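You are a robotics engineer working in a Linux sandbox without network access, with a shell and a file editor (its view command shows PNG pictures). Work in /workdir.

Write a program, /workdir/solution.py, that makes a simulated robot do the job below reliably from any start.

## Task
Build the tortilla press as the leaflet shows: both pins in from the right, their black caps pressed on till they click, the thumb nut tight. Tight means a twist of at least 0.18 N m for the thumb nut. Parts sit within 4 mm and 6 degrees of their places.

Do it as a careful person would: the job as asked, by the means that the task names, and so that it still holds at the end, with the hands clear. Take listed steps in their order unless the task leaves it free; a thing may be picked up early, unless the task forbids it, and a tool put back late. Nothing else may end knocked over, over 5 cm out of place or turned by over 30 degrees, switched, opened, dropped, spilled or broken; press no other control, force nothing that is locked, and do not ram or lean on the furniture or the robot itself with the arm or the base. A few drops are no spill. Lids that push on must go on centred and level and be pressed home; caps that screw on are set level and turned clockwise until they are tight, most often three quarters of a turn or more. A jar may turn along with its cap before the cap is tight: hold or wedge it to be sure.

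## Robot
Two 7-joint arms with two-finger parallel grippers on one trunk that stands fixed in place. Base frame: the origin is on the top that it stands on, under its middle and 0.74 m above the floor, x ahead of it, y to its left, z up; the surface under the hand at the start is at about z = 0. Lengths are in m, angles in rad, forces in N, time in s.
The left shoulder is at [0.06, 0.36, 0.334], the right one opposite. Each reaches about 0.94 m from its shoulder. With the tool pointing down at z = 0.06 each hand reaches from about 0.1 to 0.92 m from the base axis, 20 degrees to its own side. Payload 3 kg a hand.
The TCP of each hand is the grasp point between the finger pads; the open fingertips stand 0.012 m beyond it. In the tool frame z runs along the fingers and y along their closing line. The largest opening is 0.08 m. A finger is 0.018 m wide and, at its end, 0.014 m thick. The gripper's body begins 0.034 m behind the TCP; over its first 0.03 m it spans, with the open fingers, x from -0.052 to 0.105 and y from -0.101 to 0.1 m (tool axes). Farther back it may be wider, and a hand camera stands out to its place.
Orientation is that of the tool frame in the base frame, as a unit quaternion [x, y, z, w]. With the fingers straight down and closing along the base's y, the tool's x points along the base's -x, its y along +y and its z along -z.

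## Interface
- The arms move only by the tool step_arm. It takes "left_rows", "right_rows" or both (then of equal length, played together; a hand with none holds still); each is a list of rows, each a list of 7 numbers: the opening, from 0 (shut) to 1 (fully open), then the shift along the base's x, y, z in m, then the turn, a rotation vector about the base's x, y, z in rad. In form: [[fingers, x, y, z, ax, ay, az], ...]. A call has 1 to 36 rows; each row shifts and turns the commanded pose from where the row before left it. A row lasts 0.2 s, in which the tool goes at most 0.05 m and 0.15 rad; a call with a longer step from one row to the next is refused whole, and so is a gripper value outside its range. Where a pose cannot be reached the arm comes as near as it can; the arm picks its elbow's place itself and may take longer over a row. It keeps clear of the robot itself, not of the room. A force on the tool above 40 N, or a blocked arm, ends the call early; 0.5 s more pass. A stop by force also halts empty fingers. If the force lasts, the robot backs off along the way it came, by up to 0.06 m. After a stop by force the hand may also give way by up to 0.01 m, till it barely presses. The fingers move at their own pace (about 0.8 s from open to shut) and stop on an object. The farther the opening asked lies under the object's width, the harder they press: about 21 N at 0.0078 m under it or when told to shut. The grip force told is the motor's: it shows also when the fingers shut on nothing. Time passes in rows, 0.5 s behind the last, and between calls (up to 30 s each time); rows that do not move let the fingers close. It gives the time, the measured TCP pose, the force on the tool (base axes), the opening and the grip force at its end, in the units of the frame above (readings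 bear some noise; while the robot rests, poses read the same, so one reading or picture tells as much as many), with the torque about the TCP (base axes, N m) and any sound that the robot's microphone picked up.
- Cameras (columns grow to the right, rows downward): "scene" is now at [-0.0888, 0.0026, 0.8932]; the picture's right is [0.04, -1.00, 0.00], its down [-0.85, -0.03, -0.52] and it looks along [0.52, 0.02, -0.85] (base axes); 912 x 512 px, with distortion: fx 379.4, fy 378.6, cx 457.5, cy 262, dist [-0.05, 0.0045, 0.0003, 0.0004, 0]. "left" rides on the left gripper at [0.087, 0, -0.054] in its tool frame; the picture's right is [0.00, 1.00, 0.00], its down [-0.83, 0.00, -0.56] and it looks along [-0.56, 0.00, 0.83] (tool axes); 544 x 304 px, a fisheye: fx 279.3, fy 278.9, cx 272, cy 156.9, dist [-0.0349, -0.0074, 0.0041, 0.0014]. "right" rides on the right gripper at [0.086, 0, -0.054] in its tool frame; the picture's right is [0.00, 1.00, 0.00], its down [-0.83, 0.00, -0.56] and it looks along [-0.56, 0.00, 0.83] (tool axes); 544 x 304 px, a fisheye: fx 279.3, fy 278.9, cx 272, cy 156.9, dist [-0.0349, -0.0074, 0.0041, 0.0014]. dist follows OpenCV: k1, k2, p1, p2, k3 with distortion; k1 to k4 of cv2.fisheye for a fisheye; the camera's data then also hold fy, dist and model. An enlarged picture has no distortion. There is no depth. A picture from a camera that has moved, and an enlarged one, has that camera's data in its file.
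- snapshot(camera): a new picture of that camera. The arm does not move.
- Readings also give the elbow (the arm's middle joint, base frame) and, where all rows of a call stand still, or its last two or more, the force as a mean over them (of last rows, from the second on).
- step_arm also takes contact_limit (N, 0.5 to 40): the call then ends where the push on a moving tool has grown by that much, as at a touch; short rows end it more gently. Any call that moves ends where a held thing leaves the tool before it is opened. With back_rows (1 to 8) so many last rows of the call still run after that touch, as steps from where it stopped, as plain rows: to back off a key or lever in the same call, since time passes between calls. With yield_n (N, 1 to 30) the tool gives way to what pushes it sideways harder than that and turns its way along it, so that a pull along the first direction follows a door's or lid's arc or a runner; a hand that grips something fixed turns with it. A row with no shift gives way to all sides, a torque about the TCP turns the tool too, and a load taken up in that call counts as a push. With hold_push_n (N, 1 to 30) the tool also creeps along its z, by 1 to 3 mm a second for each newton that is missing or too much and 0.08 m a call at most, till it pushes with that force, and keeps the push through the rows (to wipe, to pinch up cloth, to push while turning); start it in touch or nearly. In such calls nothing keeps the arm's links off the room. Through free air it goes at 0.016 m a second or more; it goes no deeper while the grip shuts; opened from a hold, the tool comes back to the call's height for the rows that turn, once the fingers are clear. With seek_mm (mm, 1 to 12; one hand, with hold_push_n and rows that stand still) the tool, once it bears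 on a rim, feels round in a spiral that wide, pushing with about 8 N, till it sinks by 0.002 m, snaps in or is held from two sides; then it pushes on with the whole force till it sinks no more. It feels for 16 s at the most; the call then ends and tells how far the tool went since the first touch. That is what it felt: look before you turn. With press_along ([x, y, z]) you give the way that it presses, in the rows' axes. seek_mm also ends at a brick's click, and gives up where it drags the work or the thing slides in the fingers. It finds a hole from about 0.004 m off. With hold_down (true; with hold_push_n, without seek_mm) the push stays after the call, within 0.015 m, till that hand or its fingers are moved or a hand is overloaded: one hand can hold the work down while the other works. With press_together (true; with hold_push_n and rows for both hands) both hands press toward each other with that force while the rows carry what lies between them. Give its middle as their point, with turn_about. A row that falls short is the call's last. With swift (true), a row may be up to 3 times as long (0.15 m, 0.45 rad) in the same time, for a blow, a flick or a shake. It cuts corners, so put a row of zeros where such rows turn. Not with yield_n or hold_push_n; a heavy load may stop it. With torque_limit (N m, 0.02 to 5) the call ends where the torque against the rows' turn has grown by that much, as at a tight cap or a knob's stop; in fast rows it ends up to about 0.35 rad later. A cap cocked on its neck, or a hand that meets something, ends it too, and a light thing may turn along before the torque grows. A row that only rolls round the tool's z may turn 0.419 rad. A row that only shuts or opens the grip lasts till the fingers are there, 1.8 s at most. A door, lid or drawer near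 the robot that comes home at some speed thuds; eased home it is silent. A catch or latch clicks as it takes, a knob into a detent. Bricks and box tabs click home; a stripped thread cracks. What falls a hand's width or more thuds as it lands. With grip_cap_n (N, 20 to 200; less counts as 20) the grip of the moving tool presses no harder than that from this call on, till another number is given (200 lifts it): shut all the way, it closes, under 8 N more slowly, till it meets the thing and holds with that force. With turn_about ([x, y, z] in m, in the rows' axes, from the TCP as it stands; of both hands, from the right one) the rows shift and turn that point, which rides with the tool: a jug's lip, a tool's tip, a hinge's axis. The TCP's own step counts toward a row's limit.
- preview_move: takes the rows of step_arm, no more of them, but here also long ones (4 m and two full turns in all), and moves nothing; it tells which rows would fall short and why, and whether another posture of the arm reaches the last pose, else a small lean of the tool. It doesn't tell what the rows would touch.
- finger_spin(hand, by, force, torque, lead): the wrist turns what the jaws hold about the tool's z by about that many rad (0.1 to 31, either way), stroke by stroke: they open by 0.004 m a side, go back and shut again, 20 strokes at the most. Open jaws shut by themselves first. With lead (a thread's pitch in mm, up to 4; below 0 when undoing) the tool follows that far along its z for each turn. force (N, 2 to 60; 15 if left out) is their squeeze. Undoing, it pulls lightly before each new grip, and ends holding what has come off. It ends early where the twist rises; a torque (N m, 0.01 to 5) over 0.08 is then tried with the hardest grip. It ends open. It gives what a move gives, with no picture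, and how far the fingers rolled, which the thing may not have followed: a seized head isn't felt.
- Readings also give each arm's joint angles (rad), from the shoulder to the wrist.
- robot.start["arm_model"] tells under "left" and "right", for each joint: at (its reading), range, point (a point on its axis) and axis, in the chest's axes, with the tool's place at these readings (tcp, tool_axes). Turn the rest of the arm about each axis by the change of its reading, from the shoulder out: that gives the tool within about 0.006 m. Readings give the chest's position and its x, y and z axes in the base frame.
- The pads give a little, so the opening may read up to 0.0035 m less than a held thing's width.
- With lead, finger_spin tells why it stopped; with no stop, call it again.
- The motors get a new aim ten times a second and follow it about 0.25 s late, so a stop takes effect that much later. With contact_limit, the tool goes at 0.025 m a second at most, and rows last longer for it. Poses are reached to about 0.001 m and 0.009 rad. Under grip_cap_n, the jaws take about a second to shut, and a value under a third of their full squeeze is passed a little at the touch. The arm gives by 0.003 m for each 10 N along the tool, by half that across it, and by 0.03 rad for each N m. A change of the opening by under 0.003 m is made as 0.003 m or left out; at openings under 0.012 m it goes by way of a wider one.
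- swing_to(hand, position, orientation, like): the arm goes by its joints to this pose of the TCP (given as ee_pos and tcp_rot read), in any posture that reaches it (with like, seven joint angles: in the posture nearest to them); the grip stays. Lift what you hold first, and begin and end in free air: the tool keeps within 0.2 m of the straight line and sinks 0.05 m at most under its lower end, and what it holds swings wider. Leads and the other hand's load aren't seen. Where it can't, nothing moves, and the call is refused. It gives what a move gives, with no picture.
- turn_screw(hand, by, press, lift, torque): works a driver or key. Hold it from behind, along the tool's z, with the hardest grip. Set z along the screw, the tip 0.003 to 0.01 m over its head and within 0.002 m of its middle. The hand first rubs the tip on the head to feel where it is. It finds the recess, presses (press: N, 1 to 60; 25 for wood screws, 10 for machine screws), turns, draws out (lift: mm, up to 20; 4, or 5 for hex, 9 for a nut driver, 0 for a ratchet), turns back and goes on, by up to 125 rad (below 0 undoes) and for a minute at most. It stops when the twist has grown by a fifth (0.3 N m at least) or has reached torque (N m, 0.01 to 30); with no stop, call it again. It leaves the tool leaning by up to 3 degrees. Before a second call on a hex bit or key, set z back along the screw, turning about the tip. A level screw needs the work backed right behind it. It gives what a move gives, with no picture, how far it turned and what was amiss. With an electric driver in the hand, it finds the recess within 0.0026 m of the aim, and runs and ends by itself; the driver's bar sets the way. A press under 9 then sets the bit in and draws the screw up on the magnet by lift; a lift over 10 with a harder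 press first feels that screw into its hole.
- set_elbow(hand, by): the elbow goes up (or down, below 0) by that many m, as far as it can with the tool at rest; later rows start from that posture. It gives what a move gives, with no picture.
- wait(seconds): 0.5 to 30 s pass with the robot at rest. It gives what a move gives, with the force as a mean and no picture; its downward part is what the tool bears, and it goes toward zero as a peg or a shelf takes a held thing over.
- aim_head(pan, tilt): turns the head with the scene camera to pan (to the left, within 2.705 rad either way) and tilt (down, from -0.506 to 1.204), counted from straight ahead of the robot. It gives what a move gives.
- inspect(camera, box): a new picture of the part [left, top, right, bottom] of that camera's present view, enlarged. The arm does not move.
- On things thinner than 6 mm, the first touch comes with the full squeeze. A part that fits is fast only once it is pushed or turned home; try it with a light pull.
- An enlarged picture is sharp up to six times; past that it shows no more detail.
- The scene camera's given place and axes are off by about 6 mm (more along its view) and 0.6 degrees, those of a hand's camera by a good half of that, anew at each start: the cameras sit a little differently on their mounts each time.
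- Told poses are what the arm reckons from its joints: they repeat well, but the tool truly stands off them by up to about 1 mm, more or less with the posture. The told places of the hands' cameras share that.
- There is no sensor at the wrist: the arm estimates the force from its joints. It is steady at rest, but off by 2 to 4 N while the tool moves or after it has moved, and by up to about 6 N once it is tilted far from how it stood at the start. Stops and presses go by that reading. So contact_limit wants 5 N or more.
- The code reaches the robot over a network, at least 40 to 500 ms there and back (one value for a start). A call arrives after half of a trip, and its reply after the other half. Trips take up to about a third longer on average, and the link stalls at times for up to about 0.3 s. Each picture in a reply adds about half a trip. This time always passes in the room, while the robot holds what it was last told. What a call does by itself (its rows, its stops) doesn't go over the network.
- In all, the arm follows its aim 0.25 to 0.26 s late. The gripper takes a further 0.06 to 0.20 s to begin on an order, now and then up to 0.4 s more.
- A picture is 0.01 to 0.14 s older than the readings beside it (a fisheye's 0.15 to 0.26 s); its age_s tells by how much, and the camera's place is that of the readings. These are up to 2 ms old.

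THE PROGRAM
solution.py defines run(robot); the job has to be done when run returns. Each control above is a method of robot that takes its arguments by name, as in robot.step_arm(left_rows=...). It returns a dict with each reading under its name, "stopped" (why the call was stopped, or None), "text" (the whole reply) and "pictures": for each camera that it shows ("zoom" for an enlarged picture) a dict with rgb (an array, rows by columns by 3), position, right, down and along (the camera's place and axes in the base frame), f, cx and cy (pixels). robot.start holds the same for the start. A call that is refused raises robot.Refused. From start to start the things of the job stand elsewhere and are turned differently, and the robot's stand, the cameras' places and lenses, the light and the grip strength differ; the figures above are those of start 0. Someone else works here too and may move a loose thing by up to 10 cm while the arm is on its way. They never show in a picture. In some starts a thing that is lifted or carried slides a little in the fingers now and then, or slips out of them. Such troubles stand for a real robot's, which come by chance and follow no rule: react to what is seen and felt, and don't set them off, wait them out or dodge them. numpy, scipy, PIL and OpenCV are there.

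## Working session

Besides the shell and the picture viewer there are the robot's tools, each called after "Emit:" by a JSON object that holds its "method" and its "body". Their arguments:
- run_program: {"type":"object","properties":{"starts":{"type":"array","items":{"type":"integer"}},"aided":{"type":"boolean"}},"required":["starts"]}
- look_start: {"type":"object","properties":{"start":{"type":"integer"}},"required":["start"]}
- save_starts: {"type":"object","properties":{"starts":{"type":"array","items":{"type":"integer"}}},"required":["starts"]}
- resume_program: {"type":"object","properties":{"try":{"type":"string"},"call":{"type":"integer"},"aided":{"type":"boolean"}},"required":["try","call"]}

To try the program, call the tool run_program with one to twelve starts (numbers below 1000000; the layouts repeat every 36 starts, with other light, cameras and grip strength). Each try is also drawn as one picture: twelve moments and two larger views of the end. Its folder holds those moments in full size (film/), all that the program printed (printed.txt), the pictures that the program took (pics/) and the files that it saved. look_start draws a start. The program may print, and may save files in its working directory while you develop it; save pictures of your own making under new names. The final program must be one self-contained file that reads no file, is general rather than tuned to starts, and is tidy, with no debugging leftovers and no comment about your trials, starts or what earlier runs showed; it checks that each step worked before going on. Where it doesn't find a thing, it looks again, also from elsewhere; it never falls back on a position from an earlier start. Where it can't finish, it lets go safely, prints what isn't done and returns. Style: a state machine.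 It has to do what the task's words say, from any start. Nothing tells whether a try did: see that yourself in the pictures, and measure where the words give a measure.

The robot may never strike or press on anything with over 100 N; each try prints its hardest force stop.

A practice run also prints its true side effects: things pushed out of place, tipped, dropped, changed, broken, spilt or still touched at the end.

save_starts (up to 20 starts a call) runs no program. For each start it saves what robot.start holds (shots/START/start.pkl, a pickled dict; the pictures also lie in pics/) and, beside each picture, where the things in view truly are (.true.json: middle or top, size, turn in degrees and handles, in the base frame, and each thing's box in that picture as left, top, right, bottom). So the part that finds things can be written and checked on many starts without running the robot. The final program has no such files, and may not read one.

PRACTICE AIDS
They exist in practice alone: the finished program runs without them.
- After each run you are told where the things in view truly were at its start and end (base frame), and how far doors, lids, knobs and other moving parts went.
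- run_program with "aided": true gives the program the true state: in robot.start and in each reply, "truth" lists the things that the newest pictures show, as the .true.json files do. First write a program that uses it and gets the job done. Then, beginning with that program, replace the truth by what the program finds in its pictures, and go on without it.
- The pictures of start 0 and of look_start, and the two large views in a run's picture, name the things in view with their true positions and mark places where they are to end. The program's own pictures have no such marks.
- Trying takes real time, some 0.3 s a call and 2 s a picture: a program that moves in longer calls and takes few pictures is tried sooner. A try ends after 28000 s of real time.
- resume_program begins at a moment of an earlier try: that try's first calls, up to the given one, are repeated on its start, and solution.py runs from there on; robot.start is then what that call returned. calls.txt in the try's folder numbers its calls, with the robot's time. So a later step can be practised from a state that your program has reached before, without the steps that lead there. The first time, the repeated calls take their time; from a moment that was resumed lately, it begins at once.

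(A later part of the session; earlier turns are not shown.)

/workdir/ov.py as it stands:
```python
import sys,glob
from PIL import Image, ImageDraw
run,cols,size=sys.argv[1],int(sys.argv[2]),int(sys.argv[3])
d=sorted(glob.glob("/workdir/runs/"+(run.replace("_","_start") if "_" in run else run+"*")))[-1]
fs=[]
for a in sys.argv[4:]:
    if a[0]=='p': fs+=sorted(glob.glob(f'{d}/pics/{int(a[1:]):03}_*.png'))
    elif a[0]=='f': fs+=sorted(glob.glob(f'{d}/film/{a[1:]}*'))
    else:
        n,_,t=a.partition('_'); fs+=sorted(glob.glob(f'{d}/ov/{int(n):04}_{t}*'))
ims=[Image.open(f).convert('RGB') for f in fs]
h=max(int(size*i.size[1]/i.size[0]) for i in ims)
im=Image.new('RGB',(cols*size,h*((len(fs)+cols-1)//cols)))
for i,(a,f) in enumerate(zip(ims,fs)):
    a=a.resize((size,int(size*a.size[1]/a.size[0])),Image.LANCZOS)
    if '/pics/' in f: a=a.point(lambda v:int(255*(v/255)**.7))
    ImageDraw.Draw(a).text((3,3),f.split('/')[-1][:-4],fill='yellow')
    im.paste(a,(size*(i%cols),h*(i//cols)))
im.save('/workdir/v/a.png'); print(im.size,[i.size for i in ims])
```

Emit:
{"method": "run_program", "body": {"starts": [70,71,66,73,74,75,76,77]}}

```text
start 70: the program ran to its end; ended at 1154 s after 642 calls; force stops 0; side effects: none; picture: runs/045_start70/film.png
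truly, at the start (base frame, m): short post middle [0.536, -0.371, 0.012], turned 86.0 degrees; tall post middle [0.578, -0.189, 0.058], turned 92.0 degrees; short post middle [0.546, -0.237, 0.03], turned -38.0 degrees; tall post middle [0.576, -0.129, 0.058], turned 92.0 degrees; press plate middle [0.43, -0.289, 0.027], turned -179.0 degrees; dowel middle [0.376, 0.355, 0.024], turned 75.0 degrees; dowel middle [0.335, 0.272, 0.024], turned 13.0 degrees; pressure block middle [0.435, 0.254, 0.013], turned 90.0 degrees; press lever middle [0.508, 0.25, 0.038], turned 172.0 degrees; red grip middle [0.269, 0.31, 0.015], turned -9.0 degrees; long pin middle [0.62, 0.288, 0.022], turned 79.0 degrees; short pin middle [0.565, 0.256, 0.022], turned 87.0 degrees; thumb nut middle [0.364, 0.407, 0.012], turned -158.0 degrees; pin cap middle [0.66, -0.326, 0.015], turned 63.0 degrees; pin cap middle [0.65, -0.209, 0.015], turned -21.0 degrees; post board middle [0.499, -0.222, 0.013], turned 92.0 degrees
truly, at the end (base frame, m): short post middle [0.582, -0.044, 0.037], turned -90.0 degrees; tall post middle [0.382, 0.001, 0.064], turned 90.0 degrees; short post middle [0.582, 0.092, 0.037], turned -90.0 degrees; tall post middle [0.382, 0.048, 0.064], turned 90.0 degrees; press plate middle [0.504, 0.024, 0.053], turned 90.0 degrees; dowel middle [0.488, -0.014, 0.076], turned -92.0 degrees; dowel middle [0.488, 0.062, 0.076], turned -111.0 degrees; pressure block middle [0.489, 0.024, 0.081], turned -90.0 degrees; press lever middle [0.486, 0.025, 0.12], turned 90.0 degrees; red grip middle [0.589, 0.025, 0.125], turned -159.0 degrees; long pin middle [0.582, 0.026, 0.042], turned 84.0 degrees; short pin middle [0.383, 0.025, 0.099], turned 8.0 degrees; thumb nut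 middle [0.589, 0.024, 0.146], turned 50.0 degrees; pin cap middle [0.582, -0.065, 0.042], turned 180.0 degrees; pin cap middle [0.383, -0.02, 0.099], turned 180.0 degrees; pin board middle [0.49, 0.284, 0.012], turned 90.0 degrees
built 15

start 71: the program ran to its end; ended at 1083 s after 640 calls; force stops 0; side effects: none; picture: runs/045_start71/film.png
truly, at the start (base frame, m): short post middle [0.518, -0.345, 0.029], turned 104.0 degrees; tall post middle [0.563, -0.201, 0.058], turned 88.0 degrees; short post middle [0.608, -0.293, 0.029], turned -77.0 degrees; tall post middle [0.565, -0.141, 0.058], turned 88.0 degrees; press plate middle [0.435, -0.153, 0.027], turned -90.0 degrees; dowel middle [0.424, 0.162, 0.024], turned 23.0 degrees; dowel middle [0.348, 0.353, 0.024], turned 79.0 degrees; pressure block middle [0.437, 0.281, 0.013], turned 74.0 degrees; press lever middle [0.5, 0.29, 0.038], turned 180.0 degrees; red grip middle [0.273, 0.312, 0.015], turned -40.0 degrees; long pin middle [0.62, 0.288, 0.022], turned 68.0 degrees; short pin middle [0.565, 0.256, 0.022], turned 84.0 degrees; thumb nut middle [0.414, 0.452, 0.006], turned 78.0 degrees; pin cap middle [0.667, -0.307, 0.009], turned 98.0 degrees; pin cap middle [0.664, -0.22, 0.009], turned -10.0 degrees; post board middle [0.482, -0.228, 0.013], turned 88.0 degrees
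truly, at the end (base frame, m): short post middle [0.582, -0.044, 0.037], turned 90.0 degrees; tall post middle [0.382, 0.001, 0.064], turned 90.0 degrees; short post middle [0.582, 0.092, 0.037], turned -89.0 degrees; tall post middle [0.382, 0.048, 0.064], turned 90.0 degrees; press plate middle [0.504, 0.023, 0.053], turned 90.0 degrees; dowel middle [0.488, 0.061, 0.076], turned 52.0 degrees; dowel middle [0.489, -0.015, 0.076], turned -96.0 degrees; pressure block middle [0.489, 0.023, 0.081], turned -90.0 degrees; press lever middle [0.485, 0.025, 0.12], turned 89.0 degrees; red grip middle [0.588, 0.024, 0.125], turned 151.0 degrees; long pin middle [0.582, 0.023, 0.042], turned 84.0 degrees; short pin middle [0.382, 0.025, 0.099], turned 4.0 degrees; thumb nut middle [0.588, 0.024, 0.146], turned 0.0 degrees; pin cap middle [0.583, -0.067, 0.042], turned 0.0 degrees; pin cap middle [0.382, -0.02, 0.099], turned -179.0 degrees; pin board middle [0.49, 0.284, 0.012], turned 90.0 degrees
Trouble: the right arm was stopped on its way: stopped (right hand): the held thing left the tool; the commanded pose is now the measured one
built 15

start 66: the program ran to its end; ended at 1375 s after 794 calls; force stops 0; side effects: none; picture: runs/045_start66/film.png
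truly, at the start (base frame, m): short post middle [0.632, -0.22, 0.029], turned 9.0 degrees; tall post middle [0.559, -0.191, 0.058], turned 90.0 degrees; short post middle [0.488, -0.365, 0.023], turned 34.0 degrees; tall post middle [0.559, -0.131, 0.058], turned 90.0 degrees; press plate middle [0.413, -0.168, 0.027], turned 81.0 degrees; dowel middle [0.317, 0.19, 0.018], turned -170.0 degrees; dowel middle [0.354, 0.163, 0.024], turned 119.0 degrees; pressure block middle [0.223, 0.349, 0.007], turned -109.0 degrees; press lever middle [0.479, 0.241, 0.038], turned 175.0 degrees; red grip middle [0.412, 0.146, 0.021], turned -151.0 degrees; long pin middle [0.62, 0.288, 0.022], turned 73.0 degrees; short pin middle [0.565, 0.256, 0.022], turned 86.0 degrees; thumb nut middle [0.371, 0.434, 0.009], turned -43.0 degrees; pin cap middle [0.597, -0.335, 0.015], turned 25.0 degrees; pin cap middle [0.603, -0.29, 0.015], turned -2.0 degrees; pin board middle [0.49, 0.284, 0.012], turned 90.0 degrees
truly, at the end (base frame, m): short post middle [0.582, 0.092, 0.037], turned 90.0 degrees; tall post middle [0.382, 0.001, 0.064], turned 90.0 degrees; short post middle [0.582, -0.044, 0.037], turned 90.0 degrees; tall post middle [0.382, 0.048, 0.064], turned 90.0 degrees; press plate middle [0.504, 0.023, 0.053], turned 90.0 degrees; dowel middle [0.488, -0.015, 0.076], turned -132.0 degrees; dowel middle [0.488, 0.061, 0.076], turned 119.0 degrees; pressure block middle [0.489, 0.024, 0.081], turned -90.0 degrees; press lever middle [0.487, 0.025, 0.12], turned 90.0 degrees; red grip middle [0.589, 0.025, 0.125], turned 166.0 degrees; long pin middle [0.582, 0.023, 0.042], turned 87.0 degrees; short pin middle [0.383, 0.024, 0.099], turned 179.0 degrees; thumb nut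 middle [0.589, 0.025, 0.146], turned -158.0 degrees; pin cap middle [0.582, -0.067, 0.042], turned -180.0 degrees; pin cap middle [0.383, -0.021, 0.099], turned -180.0 degrees; pin board middle [0.49, 0.284, 0.012], turned 90.0 degrees
built 15

start 73: the program ran to its end; ended at 984 s after 610 calls; force stops 0; side effects: none; picture: runs/045_start73/film.png
truly, at the start (base frame, m): short post middle [0.651, -0.35, 0.029], turned 29.0 degrees; tall post middle [0.569, -0.213, 0.058], turned 92.0 degrees; short post middle [0.496, -0.138, 0.029], turned -46.0 degrees; tall post middle [0.566, -0.153, 0.058], turned 92.0 degrees; press plate middle [0.425, -0.31, 0.027], turned 174.0 degrees; dowel middle [0.372, 0.334, 0.024], turned -10.0 degrees; dowel middle [0.329, 0.187, 0.024], turned -31.0 degrees; pressure block middle [0.397, 0.141, 0.012], turned -179.0 degrees; press lever middle [0.5, 0.29, 0.038], turned -180.0 degrees; red grip middle [0.204, 0.272, 0.015], turned -132.0 degrees; long pin middle [0.62, 0.288, 0.022], turned 82.0 degrees; short pin middle [0.565, 0.256, 0.022], turned 88.0 degrees; thumb nut middle [0.34, 0.398, 0.012], turned 23.0 degrees; pin cap middle [0.633, -0.303, 0.015], turned -42.0 degrees; pin cap middle [0.677, -0.235, 0.009], turned -93.0 degrees; pin board middle [0.49, 0.284, 0.012], turned 90.0 degrees
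truly, at the end (base frame, m): short post middle [0.581, -0.044, 0.038], turned 90.0 degrees; tall post middle [0.411, 0.032, 0.087], turned 67.0 degrees; short post middle [0.582, 0.092, 0.037], turned -90.0 degrees; tall post middle [0.421, 0.08, 0.086], turned 67.0 degrees; press plate middle [0.502, 0.024, 0.053], turned 90.0 degrees; dowel middle [0.485, -0.014, 0.076], turned -56.0 degrees; dowel middle [0.486, 0.062, 0.076], turned -57.0 degrees; pressure block middle [0.485, 0.023, 0.081], turned -90.0 degrees; press lever middle [0.53, 0.015, 0.112], turned 70.0 degrees; red grip middle [0.652, 0.016, 0.015], turned 130.0 degrees; long pin middle [0.581, 0.024, 0.042], turned 3.0 degrees; short pin middle [0.431, 0.052, 0.118], turned -16.0 degrees; thumb nut middle [0.339, 0.398, 0.012], turned 23.0 degrees; pin cap middle [0.413, 0.011, 0.123], turned -23.0 degrees; pin cap middle [0.58, -0.066, 0.042], turned 180.0 degrees; pin board middle [0.489, 0.284, 0.012], turned 90.0 degrees
Trouble: the cap of the short pin is not where it was
The press is not where it was
The press is not where it was
The press is not where it was
The press is not where it was
The press is not where it was
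The press is not where it was
The press is not where it was
The press is not where it was
The press is not where it was
The press is not where it was
built 13

start 74: the program ran to its end; ended at 1801 s after 899 calls; force stops 0; side effects: none; picture: runs/045_start74/film.png
truly, at the start (base frame, m): short post middle [0.64, -0.147, 0.029], turned -13.0 degrees; tall post middle [0.585, -0.21, 0.058], turned 92.0 degrees; short post middle [0.645, -0.317, 0.029], turned 10.0 degrees; tall post middle [0.583, -0.15, 0.058], turned 92.0 degrees; press plate middle [0.432, -0.268, 0.027], turned -174.0 degrees; dowel middle [0.333, 0.186, 0.024], turned 67.0 degrees; dowel middle [0.297, 0.358, 0.018], turned -54.0 degrees; pressure block middle [0.435, 0.254, 0.013], turned 90.0 degrees; press lever middle [0.5, 0.29, 0.038], turned -180.0 degrees; red grip middle [0.344, 0.266, 0.021], turned -25.0 degrees; long pin middle [0.62, 0.288, 0.022], turned 78.0 degrees; short pin middle [0.565, 0.256, 0.022], turned 87.0 degrees; thumb nut middle [0.314, 0.432, 0.009], turned -75.0 degrees; pin cap middle [0.645, -0.278, 0.015], turned 92.0 degrees; pin cap middle [0.608, -0.09, 0.009], turned 10.0 degrees; pin board middle [0.49, 0.284, 0.012], turned 90.0 degrees
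truly, at the end (base frame, m): short post middle [0.544, 0.077, 0.038], turned -112.0 degrees; tall post middle [0.325, 0.065, 0.07], turned 68.0 degrees; short post middle [0.494, -0.05, 0.037], turned 68.0 degrees; tall post middle [0.342, 0.109, 0.07], turned 68.0 degrees; press plate middle [0.447, 0.042, 0.056], turned 68.0 degrees; dowel middle [0.333, 0.188, 0.024], turned 66.0 degrees; dowel middle [0.297, 0.358, 0.018], turned -54.0 degrees; pressure block middle [0.435, 0.255, 0.013], turned 90.0 degrees; press lever middle [0.5, 0.29, 0.038], turned 180.0 degrees; red grip middle [0.344, 0.267, 0.021], turned -25.0 degrees; long pin middle [0.585, 0.175, 0.026], turned 62.0 degrees; short pin middle [0.565, 0.257, 0.022], turned -176.0 degrees; thumb nut middle [0.314, 0.433, 0.009], turned -73.0 degrees; pin cap middle [0.645, -0.278, 0.015], turned 92.0 degrees; pin cap middle [0.608, -0.09, 0.009], turned 10.0 degrees; pin board middle [0.49, 0.285, 0.012], turned 90.0 degrees
Trouble: the right hand fell short: stopped in row 5 (right hand): the held thing left the tool; the commanded pose is now the measured one
Trouble: the left short post does not go in
Trouble: the left hand fell short: None
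Trouble: the left short post does not go in
Trouble: the left short post does not go in
Trouble: the left arm was stopped on its way: stopped (left hand): the held thing left the tool; the commanded pose is now the measured one
The press is not where it was
The long pin is not seen in its place
Trouble: the long pin is not to be found
Trouble: the long pin is not to be found
Trouble: the long pin is not where it was
Trouble: the long pin is not to be found
built 5

start 75: the program ran to its end; ended at 1392 s after 814 calls; force stops 0; side effects: none; picture: runs/045_start75/film.png
truly, at the start (base frame, m): short post middle [0.636, -0.338, 0.019], turned 108.0 degrees; tall post middle [0.569, -0.2, 0.058], turned 89.0 degrees; short post middle [0.568, -0.259, 0.031], turned 89.0 degrees; tall post middle [0.571, -0.14, 0.058], turned 89.0 degrees; press plate middle [0.427, -0.259, 0.027], turned -37.0 degrees; dowel middle [0.428, 0.156, 0.024], turned 33.0 degrees; dowel middle [0.335, 0.241, 0.024], turned -144.0 degrees; pressure block middle [0.435, 0.254, 0.013], turned 90.0 degrees; press lever middle [0.5, 0.29, 0.038], turned -180.0 degrees; red grip middle [0.306, 0.333, 0.013], turned -93.0 degrees; long pin middle [0.62, 0.288, 0.022], turned 79.0 degrees; short pin middle [0.565, 0.256, 0.022], turned 87.0 degrees; thumb nut middle [0.321, 0.378, 0.011], turned -179.0 degrees; pin cap middle [0.639, -0.233, 0.015], turned 94.0 degrees; pin cap middle [0.63, -0.082, 0.009], turned -175.0 degrees; press base middle [0.48, 0.024, 0.016], turned 90.0 degrees
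truly, at the end (base frame, m): short post middle [0.582, -0.044, 0.037], turned -90.0 degrees; tall post middle [0.382, 0.001, 0.064], turned 90.0 degrees; short post middle [0.582, 0.092, 0.037], turned 90.0 degrees; tall post middle [0.382, 0.048, 0.064], turned 90.0 degrees; press plate middle [0.504, 0.023, 0.053], turned 90.0 degrees; dowel middle [0.488, 0.061, 0.076], turned -9.0 degrees; dowel middle [0.488, -0.015, 0.076], turned -174.0 degrees; pressure block middle [0.488, 0.023, 0.081], turned 90.0 degrees; press lever middle [0.486, 0.025, 0.12], turned 90.0 degrees; red grip middle [0.589, 0.024, 0.125], turned 140.0 degrees; long pin middle [0.581, 0.023, 0.042], turned 87.0 degrees; short pin middle [0.382, 0.026, 0.099], turned 180.0 degrees; thumb nut middle [0.589, 0.024, 0.146], turned -36.0 degrees; pin cap middle [0.382, -0.019, 0.099], turned 0.0 degrees; pin cap middle [0.581, -0.067, 0.042], turned 0.0 degrees; pin board middle [0.49, 0.284, 0.012], turned 90.0 degrees
Trouble: the right arm was stopped on its way: stopped (right hand): the held thing left the tool; the commanded pose is now the measured one
Trouble: the right arm was stopped on its way: stopped (right hand): the held thing left the tool; the commanded pose is now the measured one
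Trouble: the right arm was stopped on its way: stopped (right hand): the held thing left the tool; the commanded pose is now the measured one
Trouble: the cap of the long pin is not where it was
built 15

start 76: the program ran to its end; ended at 2264 s after 883 calls; force stops 0; side effects: none; picture: runs/045_start76/film.png
truly, at the start (base frame, m): short post middle [0.649, -0.151, 0.029], turned 116.0 degrees; tall post middle [0.577, -0.222, 0.058], turned 89.0 degrees; short post middle [0.631, -0.292, 0.029], turned -52.0 degrees; tall post middle [0.579, -0.162, 0.058], turned 89.0 degrees; press plate middle [0.424, -0.34, 0.027], turned -143.0 degrees; dowel middle [0.339, 0.279, 0.024], turned -128.0 degrees; dowel middle [0.328, 0.221, 0.024], turned 34.0 degrees; pressure block middle [0.429, 0.197, 0.013], turned -58.0 degrees; press lever middle [0.5, 0.29, 0.038], turned -180.0 degrees; red grip middle [0.44, 0.278, 0.021], turned -3.0 degrees; long pin middle [0.62, 0.288, 0.022], turned 75.0 degrees; short pin middle [0.565, 0.256, 0.022], turned 86.0 degrees; thumb nut middle [0.369, 0.431, 0.01], turned 7.0 degrees; pin cap middle [0.652, -0.337, 0.015], turned -67.0 degrees; pin cap middle [0.65, -0.212, 0.015], turned -47.0 degrees; pin board middle [0.49, 0.284, 0.012], turned 90.0 degrees
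truly, at the end (base frame, m): short post middle [0.582, 0.092, 0.037], turned 90.0 degrees; tall post middle [0.382, 0.0, 0.064], turned 90.0 degrees; short post middle [0.582, -0.044, 0.037], turned 90.0 degrees; tall post middle [0.382, 0.048, 0.064], turned 91.0 degrees; press plate middle [0.505, 0.023, 0.053], turned 90.0 degrees; dowel middle [0.488, -0.014, 0.076], turned -26.0 degrees; dowel middle [0.488, 0.062, 0.076], turned 12.0 degrees; pressure block middle [0.489, 0.024, 0.081], turned -90.0 degrees; press lever middle [0.485, 0.066, 0.099], turned 145.0 degrees; red grip middle [0.44, 0.278, 0.021], turned -4.0 degrees; long pin middle [0.583, 0.023, 0.042], turned 88.0 degrees; short pin middle [0.565, 0.256, 0.022], turned 91.0 degrees; thumb nut middle [0.369, 0.431, 0.01], turned 7.0 degrees; pin cap middle [0.583, -0.067, 0.042], turned -180.0 degrees; pin cap middle [0.651, -0.215, 0.015], turned -36.0 degrees; pin board middle [0.49, 0.284, 0.012], turned 90.0 degrees
Trouble: the left short post is not where it was
The lever is not seen in its place
Trouble: the lever is not to be found
Trouble: the lever is not to be found
Trouble: the lever is not to be found
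built 10

start 77: the program ran to its end; ended at 1187 s after 702 calls; force stops 0; side effects: none; picture: runs/045_start77/film.png
truly, at the start (base frame, m): short post middle [0.622, -0.363, 0.019], turned 83.0 degrees; tall post middle [0.573, -0.238, 0.058], turned 87.0 degrees; short post middle [0.662, -0.144, 0.029], turned 85.0 degrees; tall post middle [0.576, -0.178, 0.058], turned 87.0 degrees; press plate middle [0.43, -0.259, 0.027], turned 87.0 degrees; dowel middle [0.285, 0.265, 0.018], turned -30.0 degrees; dowel middle [0.367, 0.155, 0.024], turned -17.0 degrees; pressure block middle [0.446, 0.203, 0.013], turned 77.0 degrees; press lever middle [0.5, 0.29, 0.038], turned -180.0 degrees; red grip middle [0.337, 0.369, 0.021], turned -9.0 degrees; long pin middle [0.62, 0.288, 0.022], turned 68.0 degrees; short pin middle [0.565, 0.256, 0.022], turned 85.0 degrees; thumb nut middle [0.286, 0.449, 0.006], turned -42.0 degrees; pin cap middle [0.67, -0.355, 0.009], turned 90.0 degrees; pin cap middle [0.627, -0.199, 0.015], turned -100.0 degrees; pin board middle [0.49, 0.284, 0.012], turned 90.0 degrees
truly, at the end (base frame, m): short post middle [0.582, -0.044, 0.037], turned -90.0 degrees; tall post middle [0.382, 0.001, 0.064], turned 90.0 degrees; short post middle [0.582, 0.092, 0.037], turned 90.0 degrees; tall post middle [0.382, 0.048, 0.064], turned 90.0 degrees; press plate middle [0.504, 0.023, 0.053], turned 90.0 degrees; dowel middle [0.488, -0.015, 0.076], turned -44.0 degrees; dowel middle [0.488, 0.061, 0.076], turned -1.0 degrees; pressure block middle [0.488, 0.023, 0.081], turned 90.0 degrees; press lever middle [0.486, 0.025, 0.12], turned 90.0 degrees; red grip middle [0.588, 0.025, 0.125], turned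 -151.0 degrees; long pin middle [0.582, 0.023, 0.042], turned 85.0 degrees; short pin middle [0.382, 0.025, 0.099], turned 5.0 degrees; thumb nut middle [0.588, 0.024, 0.146], turned 124.0 degrees; pin cap middle [0.581, -0.084, 0.009], turned 0.0 degrees; pin cap middle [0.382, -0.02, 0.099], turned 0.0 degrees; pin board middle [0.49, 0.284, 0.012], turned 90.0 degrees
built 15
```

```bash
cd /workdir && cat lg.sh && ./lg.sh 045_73 "choose \[red grip" 70 230
```

```text
#!/bin/sh
# lg.sh run_start [from-pattern] [n] [width]
d=$(ls -d /workdir/runs/$1 /workdir/runs/$1_* /workdir/runs/${1%_*}_start${1#*_} 2>/dev/null | tail -1); sed -n "/${2:-.}/,\$p" $d/log.txt | grep -v "^  #.*swing_to\|^  #.* wait" | sed 's/ real [0-9]* cpu [0-9]*//; s/  */ /g; s/\[ /[/g; s/stopped in row//' | cut -c1-${4:-165} | head -${3:-90}
== #506 choose [red grip]
 plan red grip [203.8 272.2 15. ] 61s left 6.6 g 1.6 (0, 1, 50, 0) pick 3.4/58 place 0.7/50 askew 
== #506 approach [red grip]
 #509 t871 l 1r [0. 0. 0.] -> [382.1 102.6 146.3] F[0.7 0.7 2. ] w46.1 
 resight red grip True 0.65 d [0.4 0.9 0.1] [-0. -0. -0.] at [204.2 273. 15.1] [-0. 0. 1.]
 #514 t879 l 5r [-19.5 -14.9 -15.9] -> [230.3 294.2 45.2] F[0.7 -0.4 -1.9] w46.1 
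 resight red grip True 0.72 d [0.1 0.1 0.1] [0. -0. 0.] at [204.2 273.1 15.2] [-0. 0. 1.]
== #515 grasp [red grip]
 #516 t882 l 4r [-19.8 -15.7 -15.7] {'contact_limit': 8} -> [210.3 278.4 29.2] F[1.3 1.2 -1.7] w46.1 
 #517 t883 l 1r [0. 0. 0.] -> [210.3 278.3 29.2] F[1.7 -0.2 -2.2] w28.1 
 #518 t884 l 1r [0. 0. 0.] -> [210.4 278.5 29.6] F[1.2 1.2 0. ] w24.4 G35 
 #519 t886 l 5r [0. 0. 44.] -> [210.8 278.2 72.6] F[1.4 0. -1.8] w24.4 G35 
== #519 carry [red grip]
 load True 0.60 d [7.3 0. -5.7] [0. -14.4 0.1]
== #523 line_up [red grip]
 load True 0.66 d [-0.1 -0.2 0. ] [-0. -0.1 -0. ]
 register 0.75 96/138 920/1206 d [-0.5 0.6 -0.4] [0. 0. 0.] at [479.8 24.4 -0.3] head [-0.8 0.4 -0.3]
 confirm lever 0.84 0.72/0.96/0.1 0.85/0.86/1.0 off [-0.9 -0.5 0.3] [-0.2 0.1 0.7]
 #526 t897 l 6r [-1.5 0.6 -40.4] -> [587.1 34.4 175.4] F[3.7 2. 5.3] w24.4 G34 
 load True 0.65 d [0. 0.2 0.1] [0. -0. 0.1]
 register 0.66 134/188 662/1010 d [-0.2 0.3 0.4] [-0.1 0. -0.2] at [479.6 24.7 0.2] head [-1. 0.8 -0.4]
 confirm lever 0.71 0.00/0.00/0.0 0.78/0.88/0.9 off [3.1 -0.6 -0.3] [0. -0.4 0.2]
 #529 t901 l 5r [3.5 -1. 0.4] -> [589.9 33.2 174.9] F[0.5 3.3 3.8] w24.4 G35 
 load True 0.65 d [-0.1 0. -0. ] [0. 0.1 0. ]
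 register 0.61 133/187 605/1036 d [0. -0. 0.2] [0. -0. 0.] at [479.6 24.7 0.4] head [-0.8 0.7 -0.2]
 confirm lever 0.71 0.89/0.87/0.0 0.77/0.89/0.9 off [3.2 -0.6 -0.2] [0.1 -0.2 -0.2]
 #532 t905 l 5r [0.3 -0.9 0.3] -> [590.6 32.4 175. ] F[0. 4.2 3.5] w24.4 G35 
== #532 insert [red grip]
 #533 t908 l 12r [0. 0. -45.9] {'contact_limit': 8} -> [591.5 32.4 142.6] F[1.5 2.2 5. ] w24.4 G34 STOP
  9 (left hand): touch
 #534 t909 l 8r [0. 0. -13.9] {'contact_limit': 12} -> [591. 32. 139.8] F[1.2 2.1 2.7] w24.4 G35 STOP
  5 (left hand): touch
 #535 t933 l 2r [0. 0. 0.] {'press_along': [-0.0003103036529713768, -0.0005557483524780637, -0.9999997974276853], 'hold_push_n': 12, 'seek_mm': 4} -> [594. 32.1 78. ] F[0.9 2.1 14.6] w24.1 G36 
 the left tool went since the first touch: [0.0024, -0.0001, -0.029]
 #536 t935 l 6r [-6.7 0.7 0. ] {'contact_limit': 8} -> [593.1 33. 78. ] F[2.6 3.4 4.1] w24.1 G35 STOP
  3 (left hand): touch
 #537 t936 l 1r [0. 0. 0.] -> [593.1 33. 78. ] F[1.8 3.4 3.1] w42.3 
 #538 t938 l 7r [-6.2 49.2 33.7] -> [587. 81.4 111.1] F[2.8 3. 3. ] w42.3 
== #538 verify [red grip]
 register 0.35 37/159 392/1075 d [0. -0.7 -0.3] [0. -0. -0.2] at [479.6 24. 0.1] head [-0.7 0.2 -0. ]
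== #540 find_press [red grip]
PRINT The press is not where it was
 register 0.39 [] 467/1212 d [1. -0.2 -0.3] [0. -0. 0.1] at [480.7 23.8 -0.3] head [-0.1 0. 0.4]
 find 1s base 0.60 [481 24 0] 
== #547 verify [red grip]
 register 0.42 234/494 474/1212 d [-0.6 -0.1 -0.2] [0. 0. -0.3] at [480.2 23.8 -0.2] head [-0.5 -0.2 0.1]
== #549 find_press [red grip]
PRINT The press is not where it was
 register 0.40 [] 478/1212 d [0.6 0.2 -0.1] [-0. -0. 0.] at [480.8 24. -0.2] head [-0.1 -0. 0.4]
 find 1s base 0.59 [481 24 0] 
== #554 verify [red grip]
 register 0.41 231/495 472/1212 d [-0.5 -0. -0.1] [-0. 0. -0.2] at [480.1 23.8 -0.1] head [-0.5 -0.1 0.1]
== #556 find_press [red grip]
PRINT The press is not where it was
 register 0.39 [] 468/1212 d [0.6 0.2 -0.1] [0. 0. 0.] at [480.7 24. -0.2] head [-0.1 -0. 0.3]
 find 1s base 0.60 [481 24 0] 
== #561 verify [red grip]
 register 0.41 236/494 458/1212 d [-0.7 -0.1 -0. ] [0. 0. -0.2] at [479.9 23.8 -0. ] head [-0.6 -0.1 0. ]
== #563 find_press [red grip]
PRINT The press is not where it was
 register 0.39 [] 465/1212 d [0.8 0.1 -0.2] [-0. -0. -0.1] at [480.8 23.8 -0.2] head [-0.1 -0. 0.3]
 find 1s base 0.59 [481 24 0] 
== #568 verify [red grip]
 register 0.41 234/495 473/1212 d [-0.8 0. 0. ] [-0. 0. -0.2] at [479.9 23.9 0. ] head [-0.6 -0.1 -0.1]
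== #570 find_press [red grip]
PRINT The press is not where it was
 register 0.39 [] 470/1212 d [0.8 0.2 -0.3] [0. -0. -0.] at [480.7 24.1 -0.2] head [-0.1 -0. 0.3]
 find 1s base 0.60 [481 24 0] 
== #575 verify [red grip]
 register 0.41 235/494 467/1212 d [-0.6 -0.2 -0.2] [0. 0. -0.2] at [480.1 23.8 -0.2] head [-0.6 -0.1 0. ]
```

```bash
cd /workdir && ls runs/045_start73/ov | sed -n '/051[0-9]/,/054[0-9]/p' | tr '\n' ' ' && python3 ov.py 045_73 3 520 515_see 520_load 524_load 531_load 532_conf 540_head
```

```text
0513_see.jpg 0515_see.jpg 0520_load.jpg 0524_load.jpg 0525_conf.jpg 0525_head.jpg 0525_reg.jpg 0527_load.jpg 0528_conf.jpg 0528_head.jpg 0528_reg.jpg 0530_load.jpg 0531_conf.jpg 0531_head.jpg 0531_reg.jpg 0540_head.jpg (1560, 1040) [(544, 544), (544, 544), (544, 544), (912, 514)]
```

View /workdir/v/a.png

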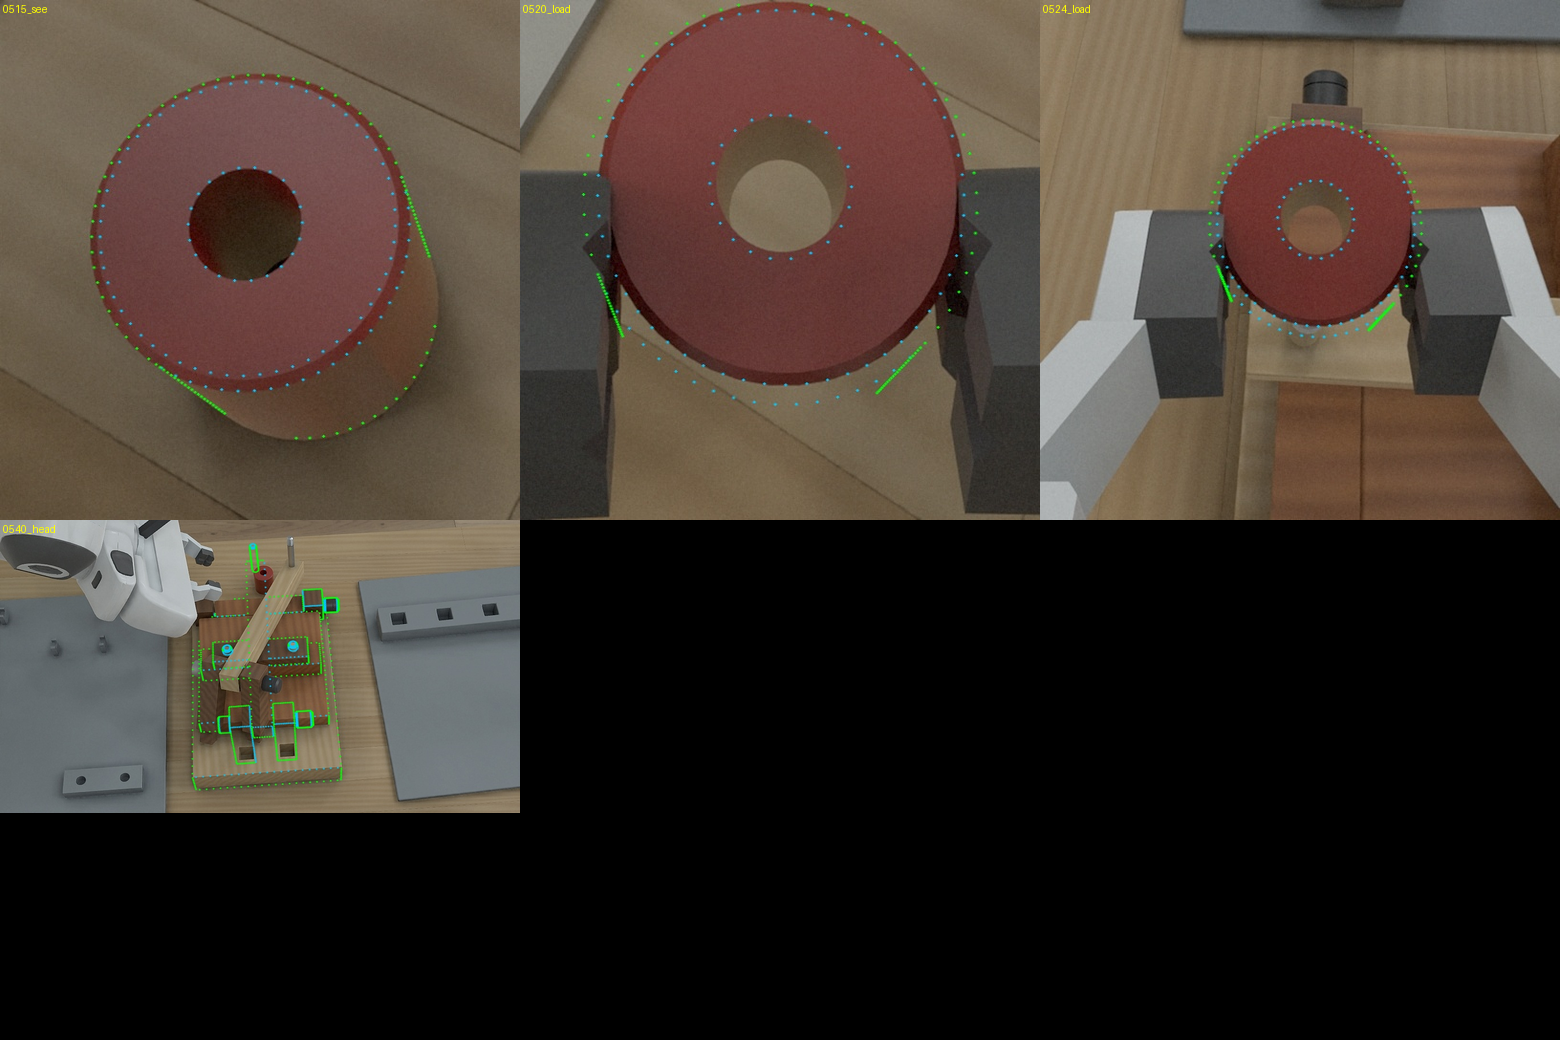

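```bash
cd /workdir && ./lg.sh 045_77 "choose \[cap of the long" 62 200
```

```text
== #220 choose [cap of the long pin]
 plan cap [626.9 -200. 15. ] 11s right 4.8 g 0.7 (0, 1, 0, 0) pick 0.3/0 place 0.5/0 [430. -35. 60.5]
 plan cap [668.8 -356. 9. ] 1s right 1.5 g 0.6 (0, 1, 80, 0) pick 0.2/10 place 0.7/10 
== #220 approach [cap of the long pin]
 #223 t358 r 1r [0. 0. 0.] -> [420.2 -360.2 419.8] F[0.2 -0.7 0.4] w33.6 
 resight cap True 0.92 d [0.7 0.6 0.1] [0. -1. 179.1] at [669.6 -355.4 9.1] [1. -0. -0.]
== #226 choose [cap of the long pin]
 plan cap [669.6 -355.4 9.1] 1s right 1.4 g 0.6 (0, 1, 280, 0) pick 0.1/10 place 0.7/10 
== #226 approach [cap of the long pin]
 #227 t364 r 1r [0. 0. 0.] -> [657.1 -356.3 77.4] F[-1.1 -1.3 1.2] w33.6 
 resight cap True 0.94 d [0.2 -0.3 -0.1] [0. -0. 0.1] at [669.7 -355.7 9.1] [1. -0. -0.]
 #231 t370 r 6r [-5. -0.3 -29.6] -> [676.8 -356.2 48.3] F[0.7 -0.4 1.2] w33.6 
 resight cap True 0.91 d [0. 0.2 0.3] [0. 0. 0.1] at [669.7 -355.5 9.3] [1. 0. -0.]
== #232 grasp [cap of the long pin]
 #233 t373 r 4r [-5.3 0.2 -29.3] {'contact_limit': 8} -> [671.2 -355.1 18.8] F[1.2 0.5 2.2] w33.6 
 #234 t374 r 1r [0. 0. 0.] -> [671.2 -355.2 18.8] F[0.7 1.3 2.4] w17.1 G26 
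 #235 t375 r 5r [0. 0. 44.] -> [671.2 -355.3 62.9] F[0. 0.8 0. ] w17.1 G26 
== #235 carry [cap of the long pin]
 load True 0.90 d [0. -0.6 -0.2] [-0. 0.2 0.1]
== #238 brace [cap of the long pin]
 #239 t381 l 1r [0. 0. 0.] -> [420.1 360.6 419.9] F[-0.6 -0.3 -0.2] w0.0 G20 
 #242 t387 l 6r [0. 0. -40.] -> [581.5 147.4 47.9] F[1.3 2. -0.6] w0.0 G20 
 #243 t389 l 6r [0. -18. 0.] {'contact_limit': 8} -> [581.6 129.6 48.1] F[0.1 0.6 -1. ] w0.0 G21 
== #243 line_up [cap of the long pin]
INJECT drop cap of the long pin [580.1 -85.1 81.6]
 #244 t390 r 1r [0. 0. 0.] -> [580.8 -86.5 90.8] F[1.9 -2.5 0.8] w29.1 
 #245 t391 r 1r [0. 0. 0.] -> [580.8 -86.5 90.8] F[1.9 -2.5 0.7] w0.0 G20 
== #245 recover [cap of the long pin]
 #246 t392 l 2r [0. 18. 0.] -> [581.4 147.2 47.7] F[-0.5 0.4 -2.2] w0.0 G20 
 #247 t394 l 5r [0. 0. 40.] -> [580.9 147. 88.6] F[0.1 1.2 -1.4] w0.0 G20 
== #247 verify [cap of the long pin]
 register 0.76 70/92 516/676 d [-0.2 -0. 0.2] [-0. -0. 0.1] at [479.3 23.5 -0.1] head [-0.4 0.1 -0.2]
 confirm long pin 0.65 0.90/0.11/0.0 0.63/0.64/0.4 off [-0.6 0.1 0.4] [0.1 0. -0.2]
 confirm cap of the long pin 0.52 0.59/0.77/0.3 0.52/0.07/0.2 off [-2.3 1.8 0.5] [0.2 0. -2.8]
== #249 tick_off [cap of the long pin]
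== #249 choose [left dowel]
 plan dowel [366.7 154.9 23.9] 4s left 1.3 g 0.7 (0, 1, 10, 0) pick 0.3/10 place 0.3/10 
== #249 approach [left dowel]
 #252 t404 l 1r [0. 0. 0.] -> [580.9 147.1 88.4] F[0.2 2.1 -2. ] w26.0 
 resight dowel True 0.94 d [0.4 -0.1 0. ] [0. 0. -0.] at [367.1 154.8 23.9] [0. -0. 1.]
 #257 t411 l 5r [-3.3 3.6 -29.5] -> [370.7 151. 69.9] F[-0.7 -0.8 -1.9] w26.0 
 resight dowel True 0.93 d [0. 0.1 0. ] [0. 0. 0.] at [367.1 154.9 24. ] [0. -0. 1.]
== #258 grasp [left dowel]
 #259 t414 l 5r [-3.6 3.8 -29.5] {'contact_limit': 8} -> [367.6 154.5 40.9] F[-0.8 0.8 -1. ] w26.0 
 #260 t416 l 1r [0. 0. 0.] -> [367.7 154.4 41. ] F[-0.8 0.8 -0.1] w9.0 G26 
 #261 t417 l 5r [0. 0. 44.] -> [368. 154.7 84.3] F[-2.2 -0.9 -2.8] w9.0 G26 
== #261 carry [left dowel]
 load True 0.84 d [-0.2 0.6 -0.4] [0. 0.3 0. ]
== #265 line_up [left dowel]
 load True 0.90 d [-0.1 -0.2 -0.1] [-0.1 0. -0. ]
 register 0.74 149/184 342/480 d [0.5 0.4 0. ] [-0. -0. -0.1] at [479.8 23.9 -0.1] head [-0. 0.5 -0. ]
 confirm plate 0.73 0.77/0.60/0.7 0.80/0.26/0.7 off [-0.3 -1.5 0.4] [-0. 0.1 0.2]
 #268 t425 l 6r [0.4 0.1 -40. ] -> [487.5 60.6 112.8] F[-0.8 0.9 -2.1] w9.0 G26 
 load True 0.89 d [0. -0.2 0.1] [0.1 -0. 0. ]
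 register 0.78 98/114 290/395 d [0.2 -0. -0.5] [0. -0. 0.1] at [480. 23.8 -0.5] head [-0. 0.3 -0.2]
 confirm plate 0.77 0.81/0.57/0.5 0.71/0.27/0.4 off [-0.2 -1.3 0.3] [-0.3 0. -0.1]
 #271 t428 l 5r [0.4 0.4 -0.4] -> [487.6 60.6 111.8] F[-0.9 0. -1.5] w9.0 G26 
== #271 insert [left dowel]
 #272 t430 l 7r [0. 0. -22.1] {'contact_limit': 8} -> [488.6 60.3 93. ] F[-1.4 -0.4 -0.2] w9.0 G26 STOP
  6 (left hand): touch
 #273 t431 l 1r [0. 0. 0.] -> [488.6 60.4 92.9] F[-1.3 0. -0.6] w26.0 
 #274 t433 l 6r [8.8 -5.2 59.1] -> [497. 55. 151.8] F[-1.4 0.1 -1.5] w26.0 
```

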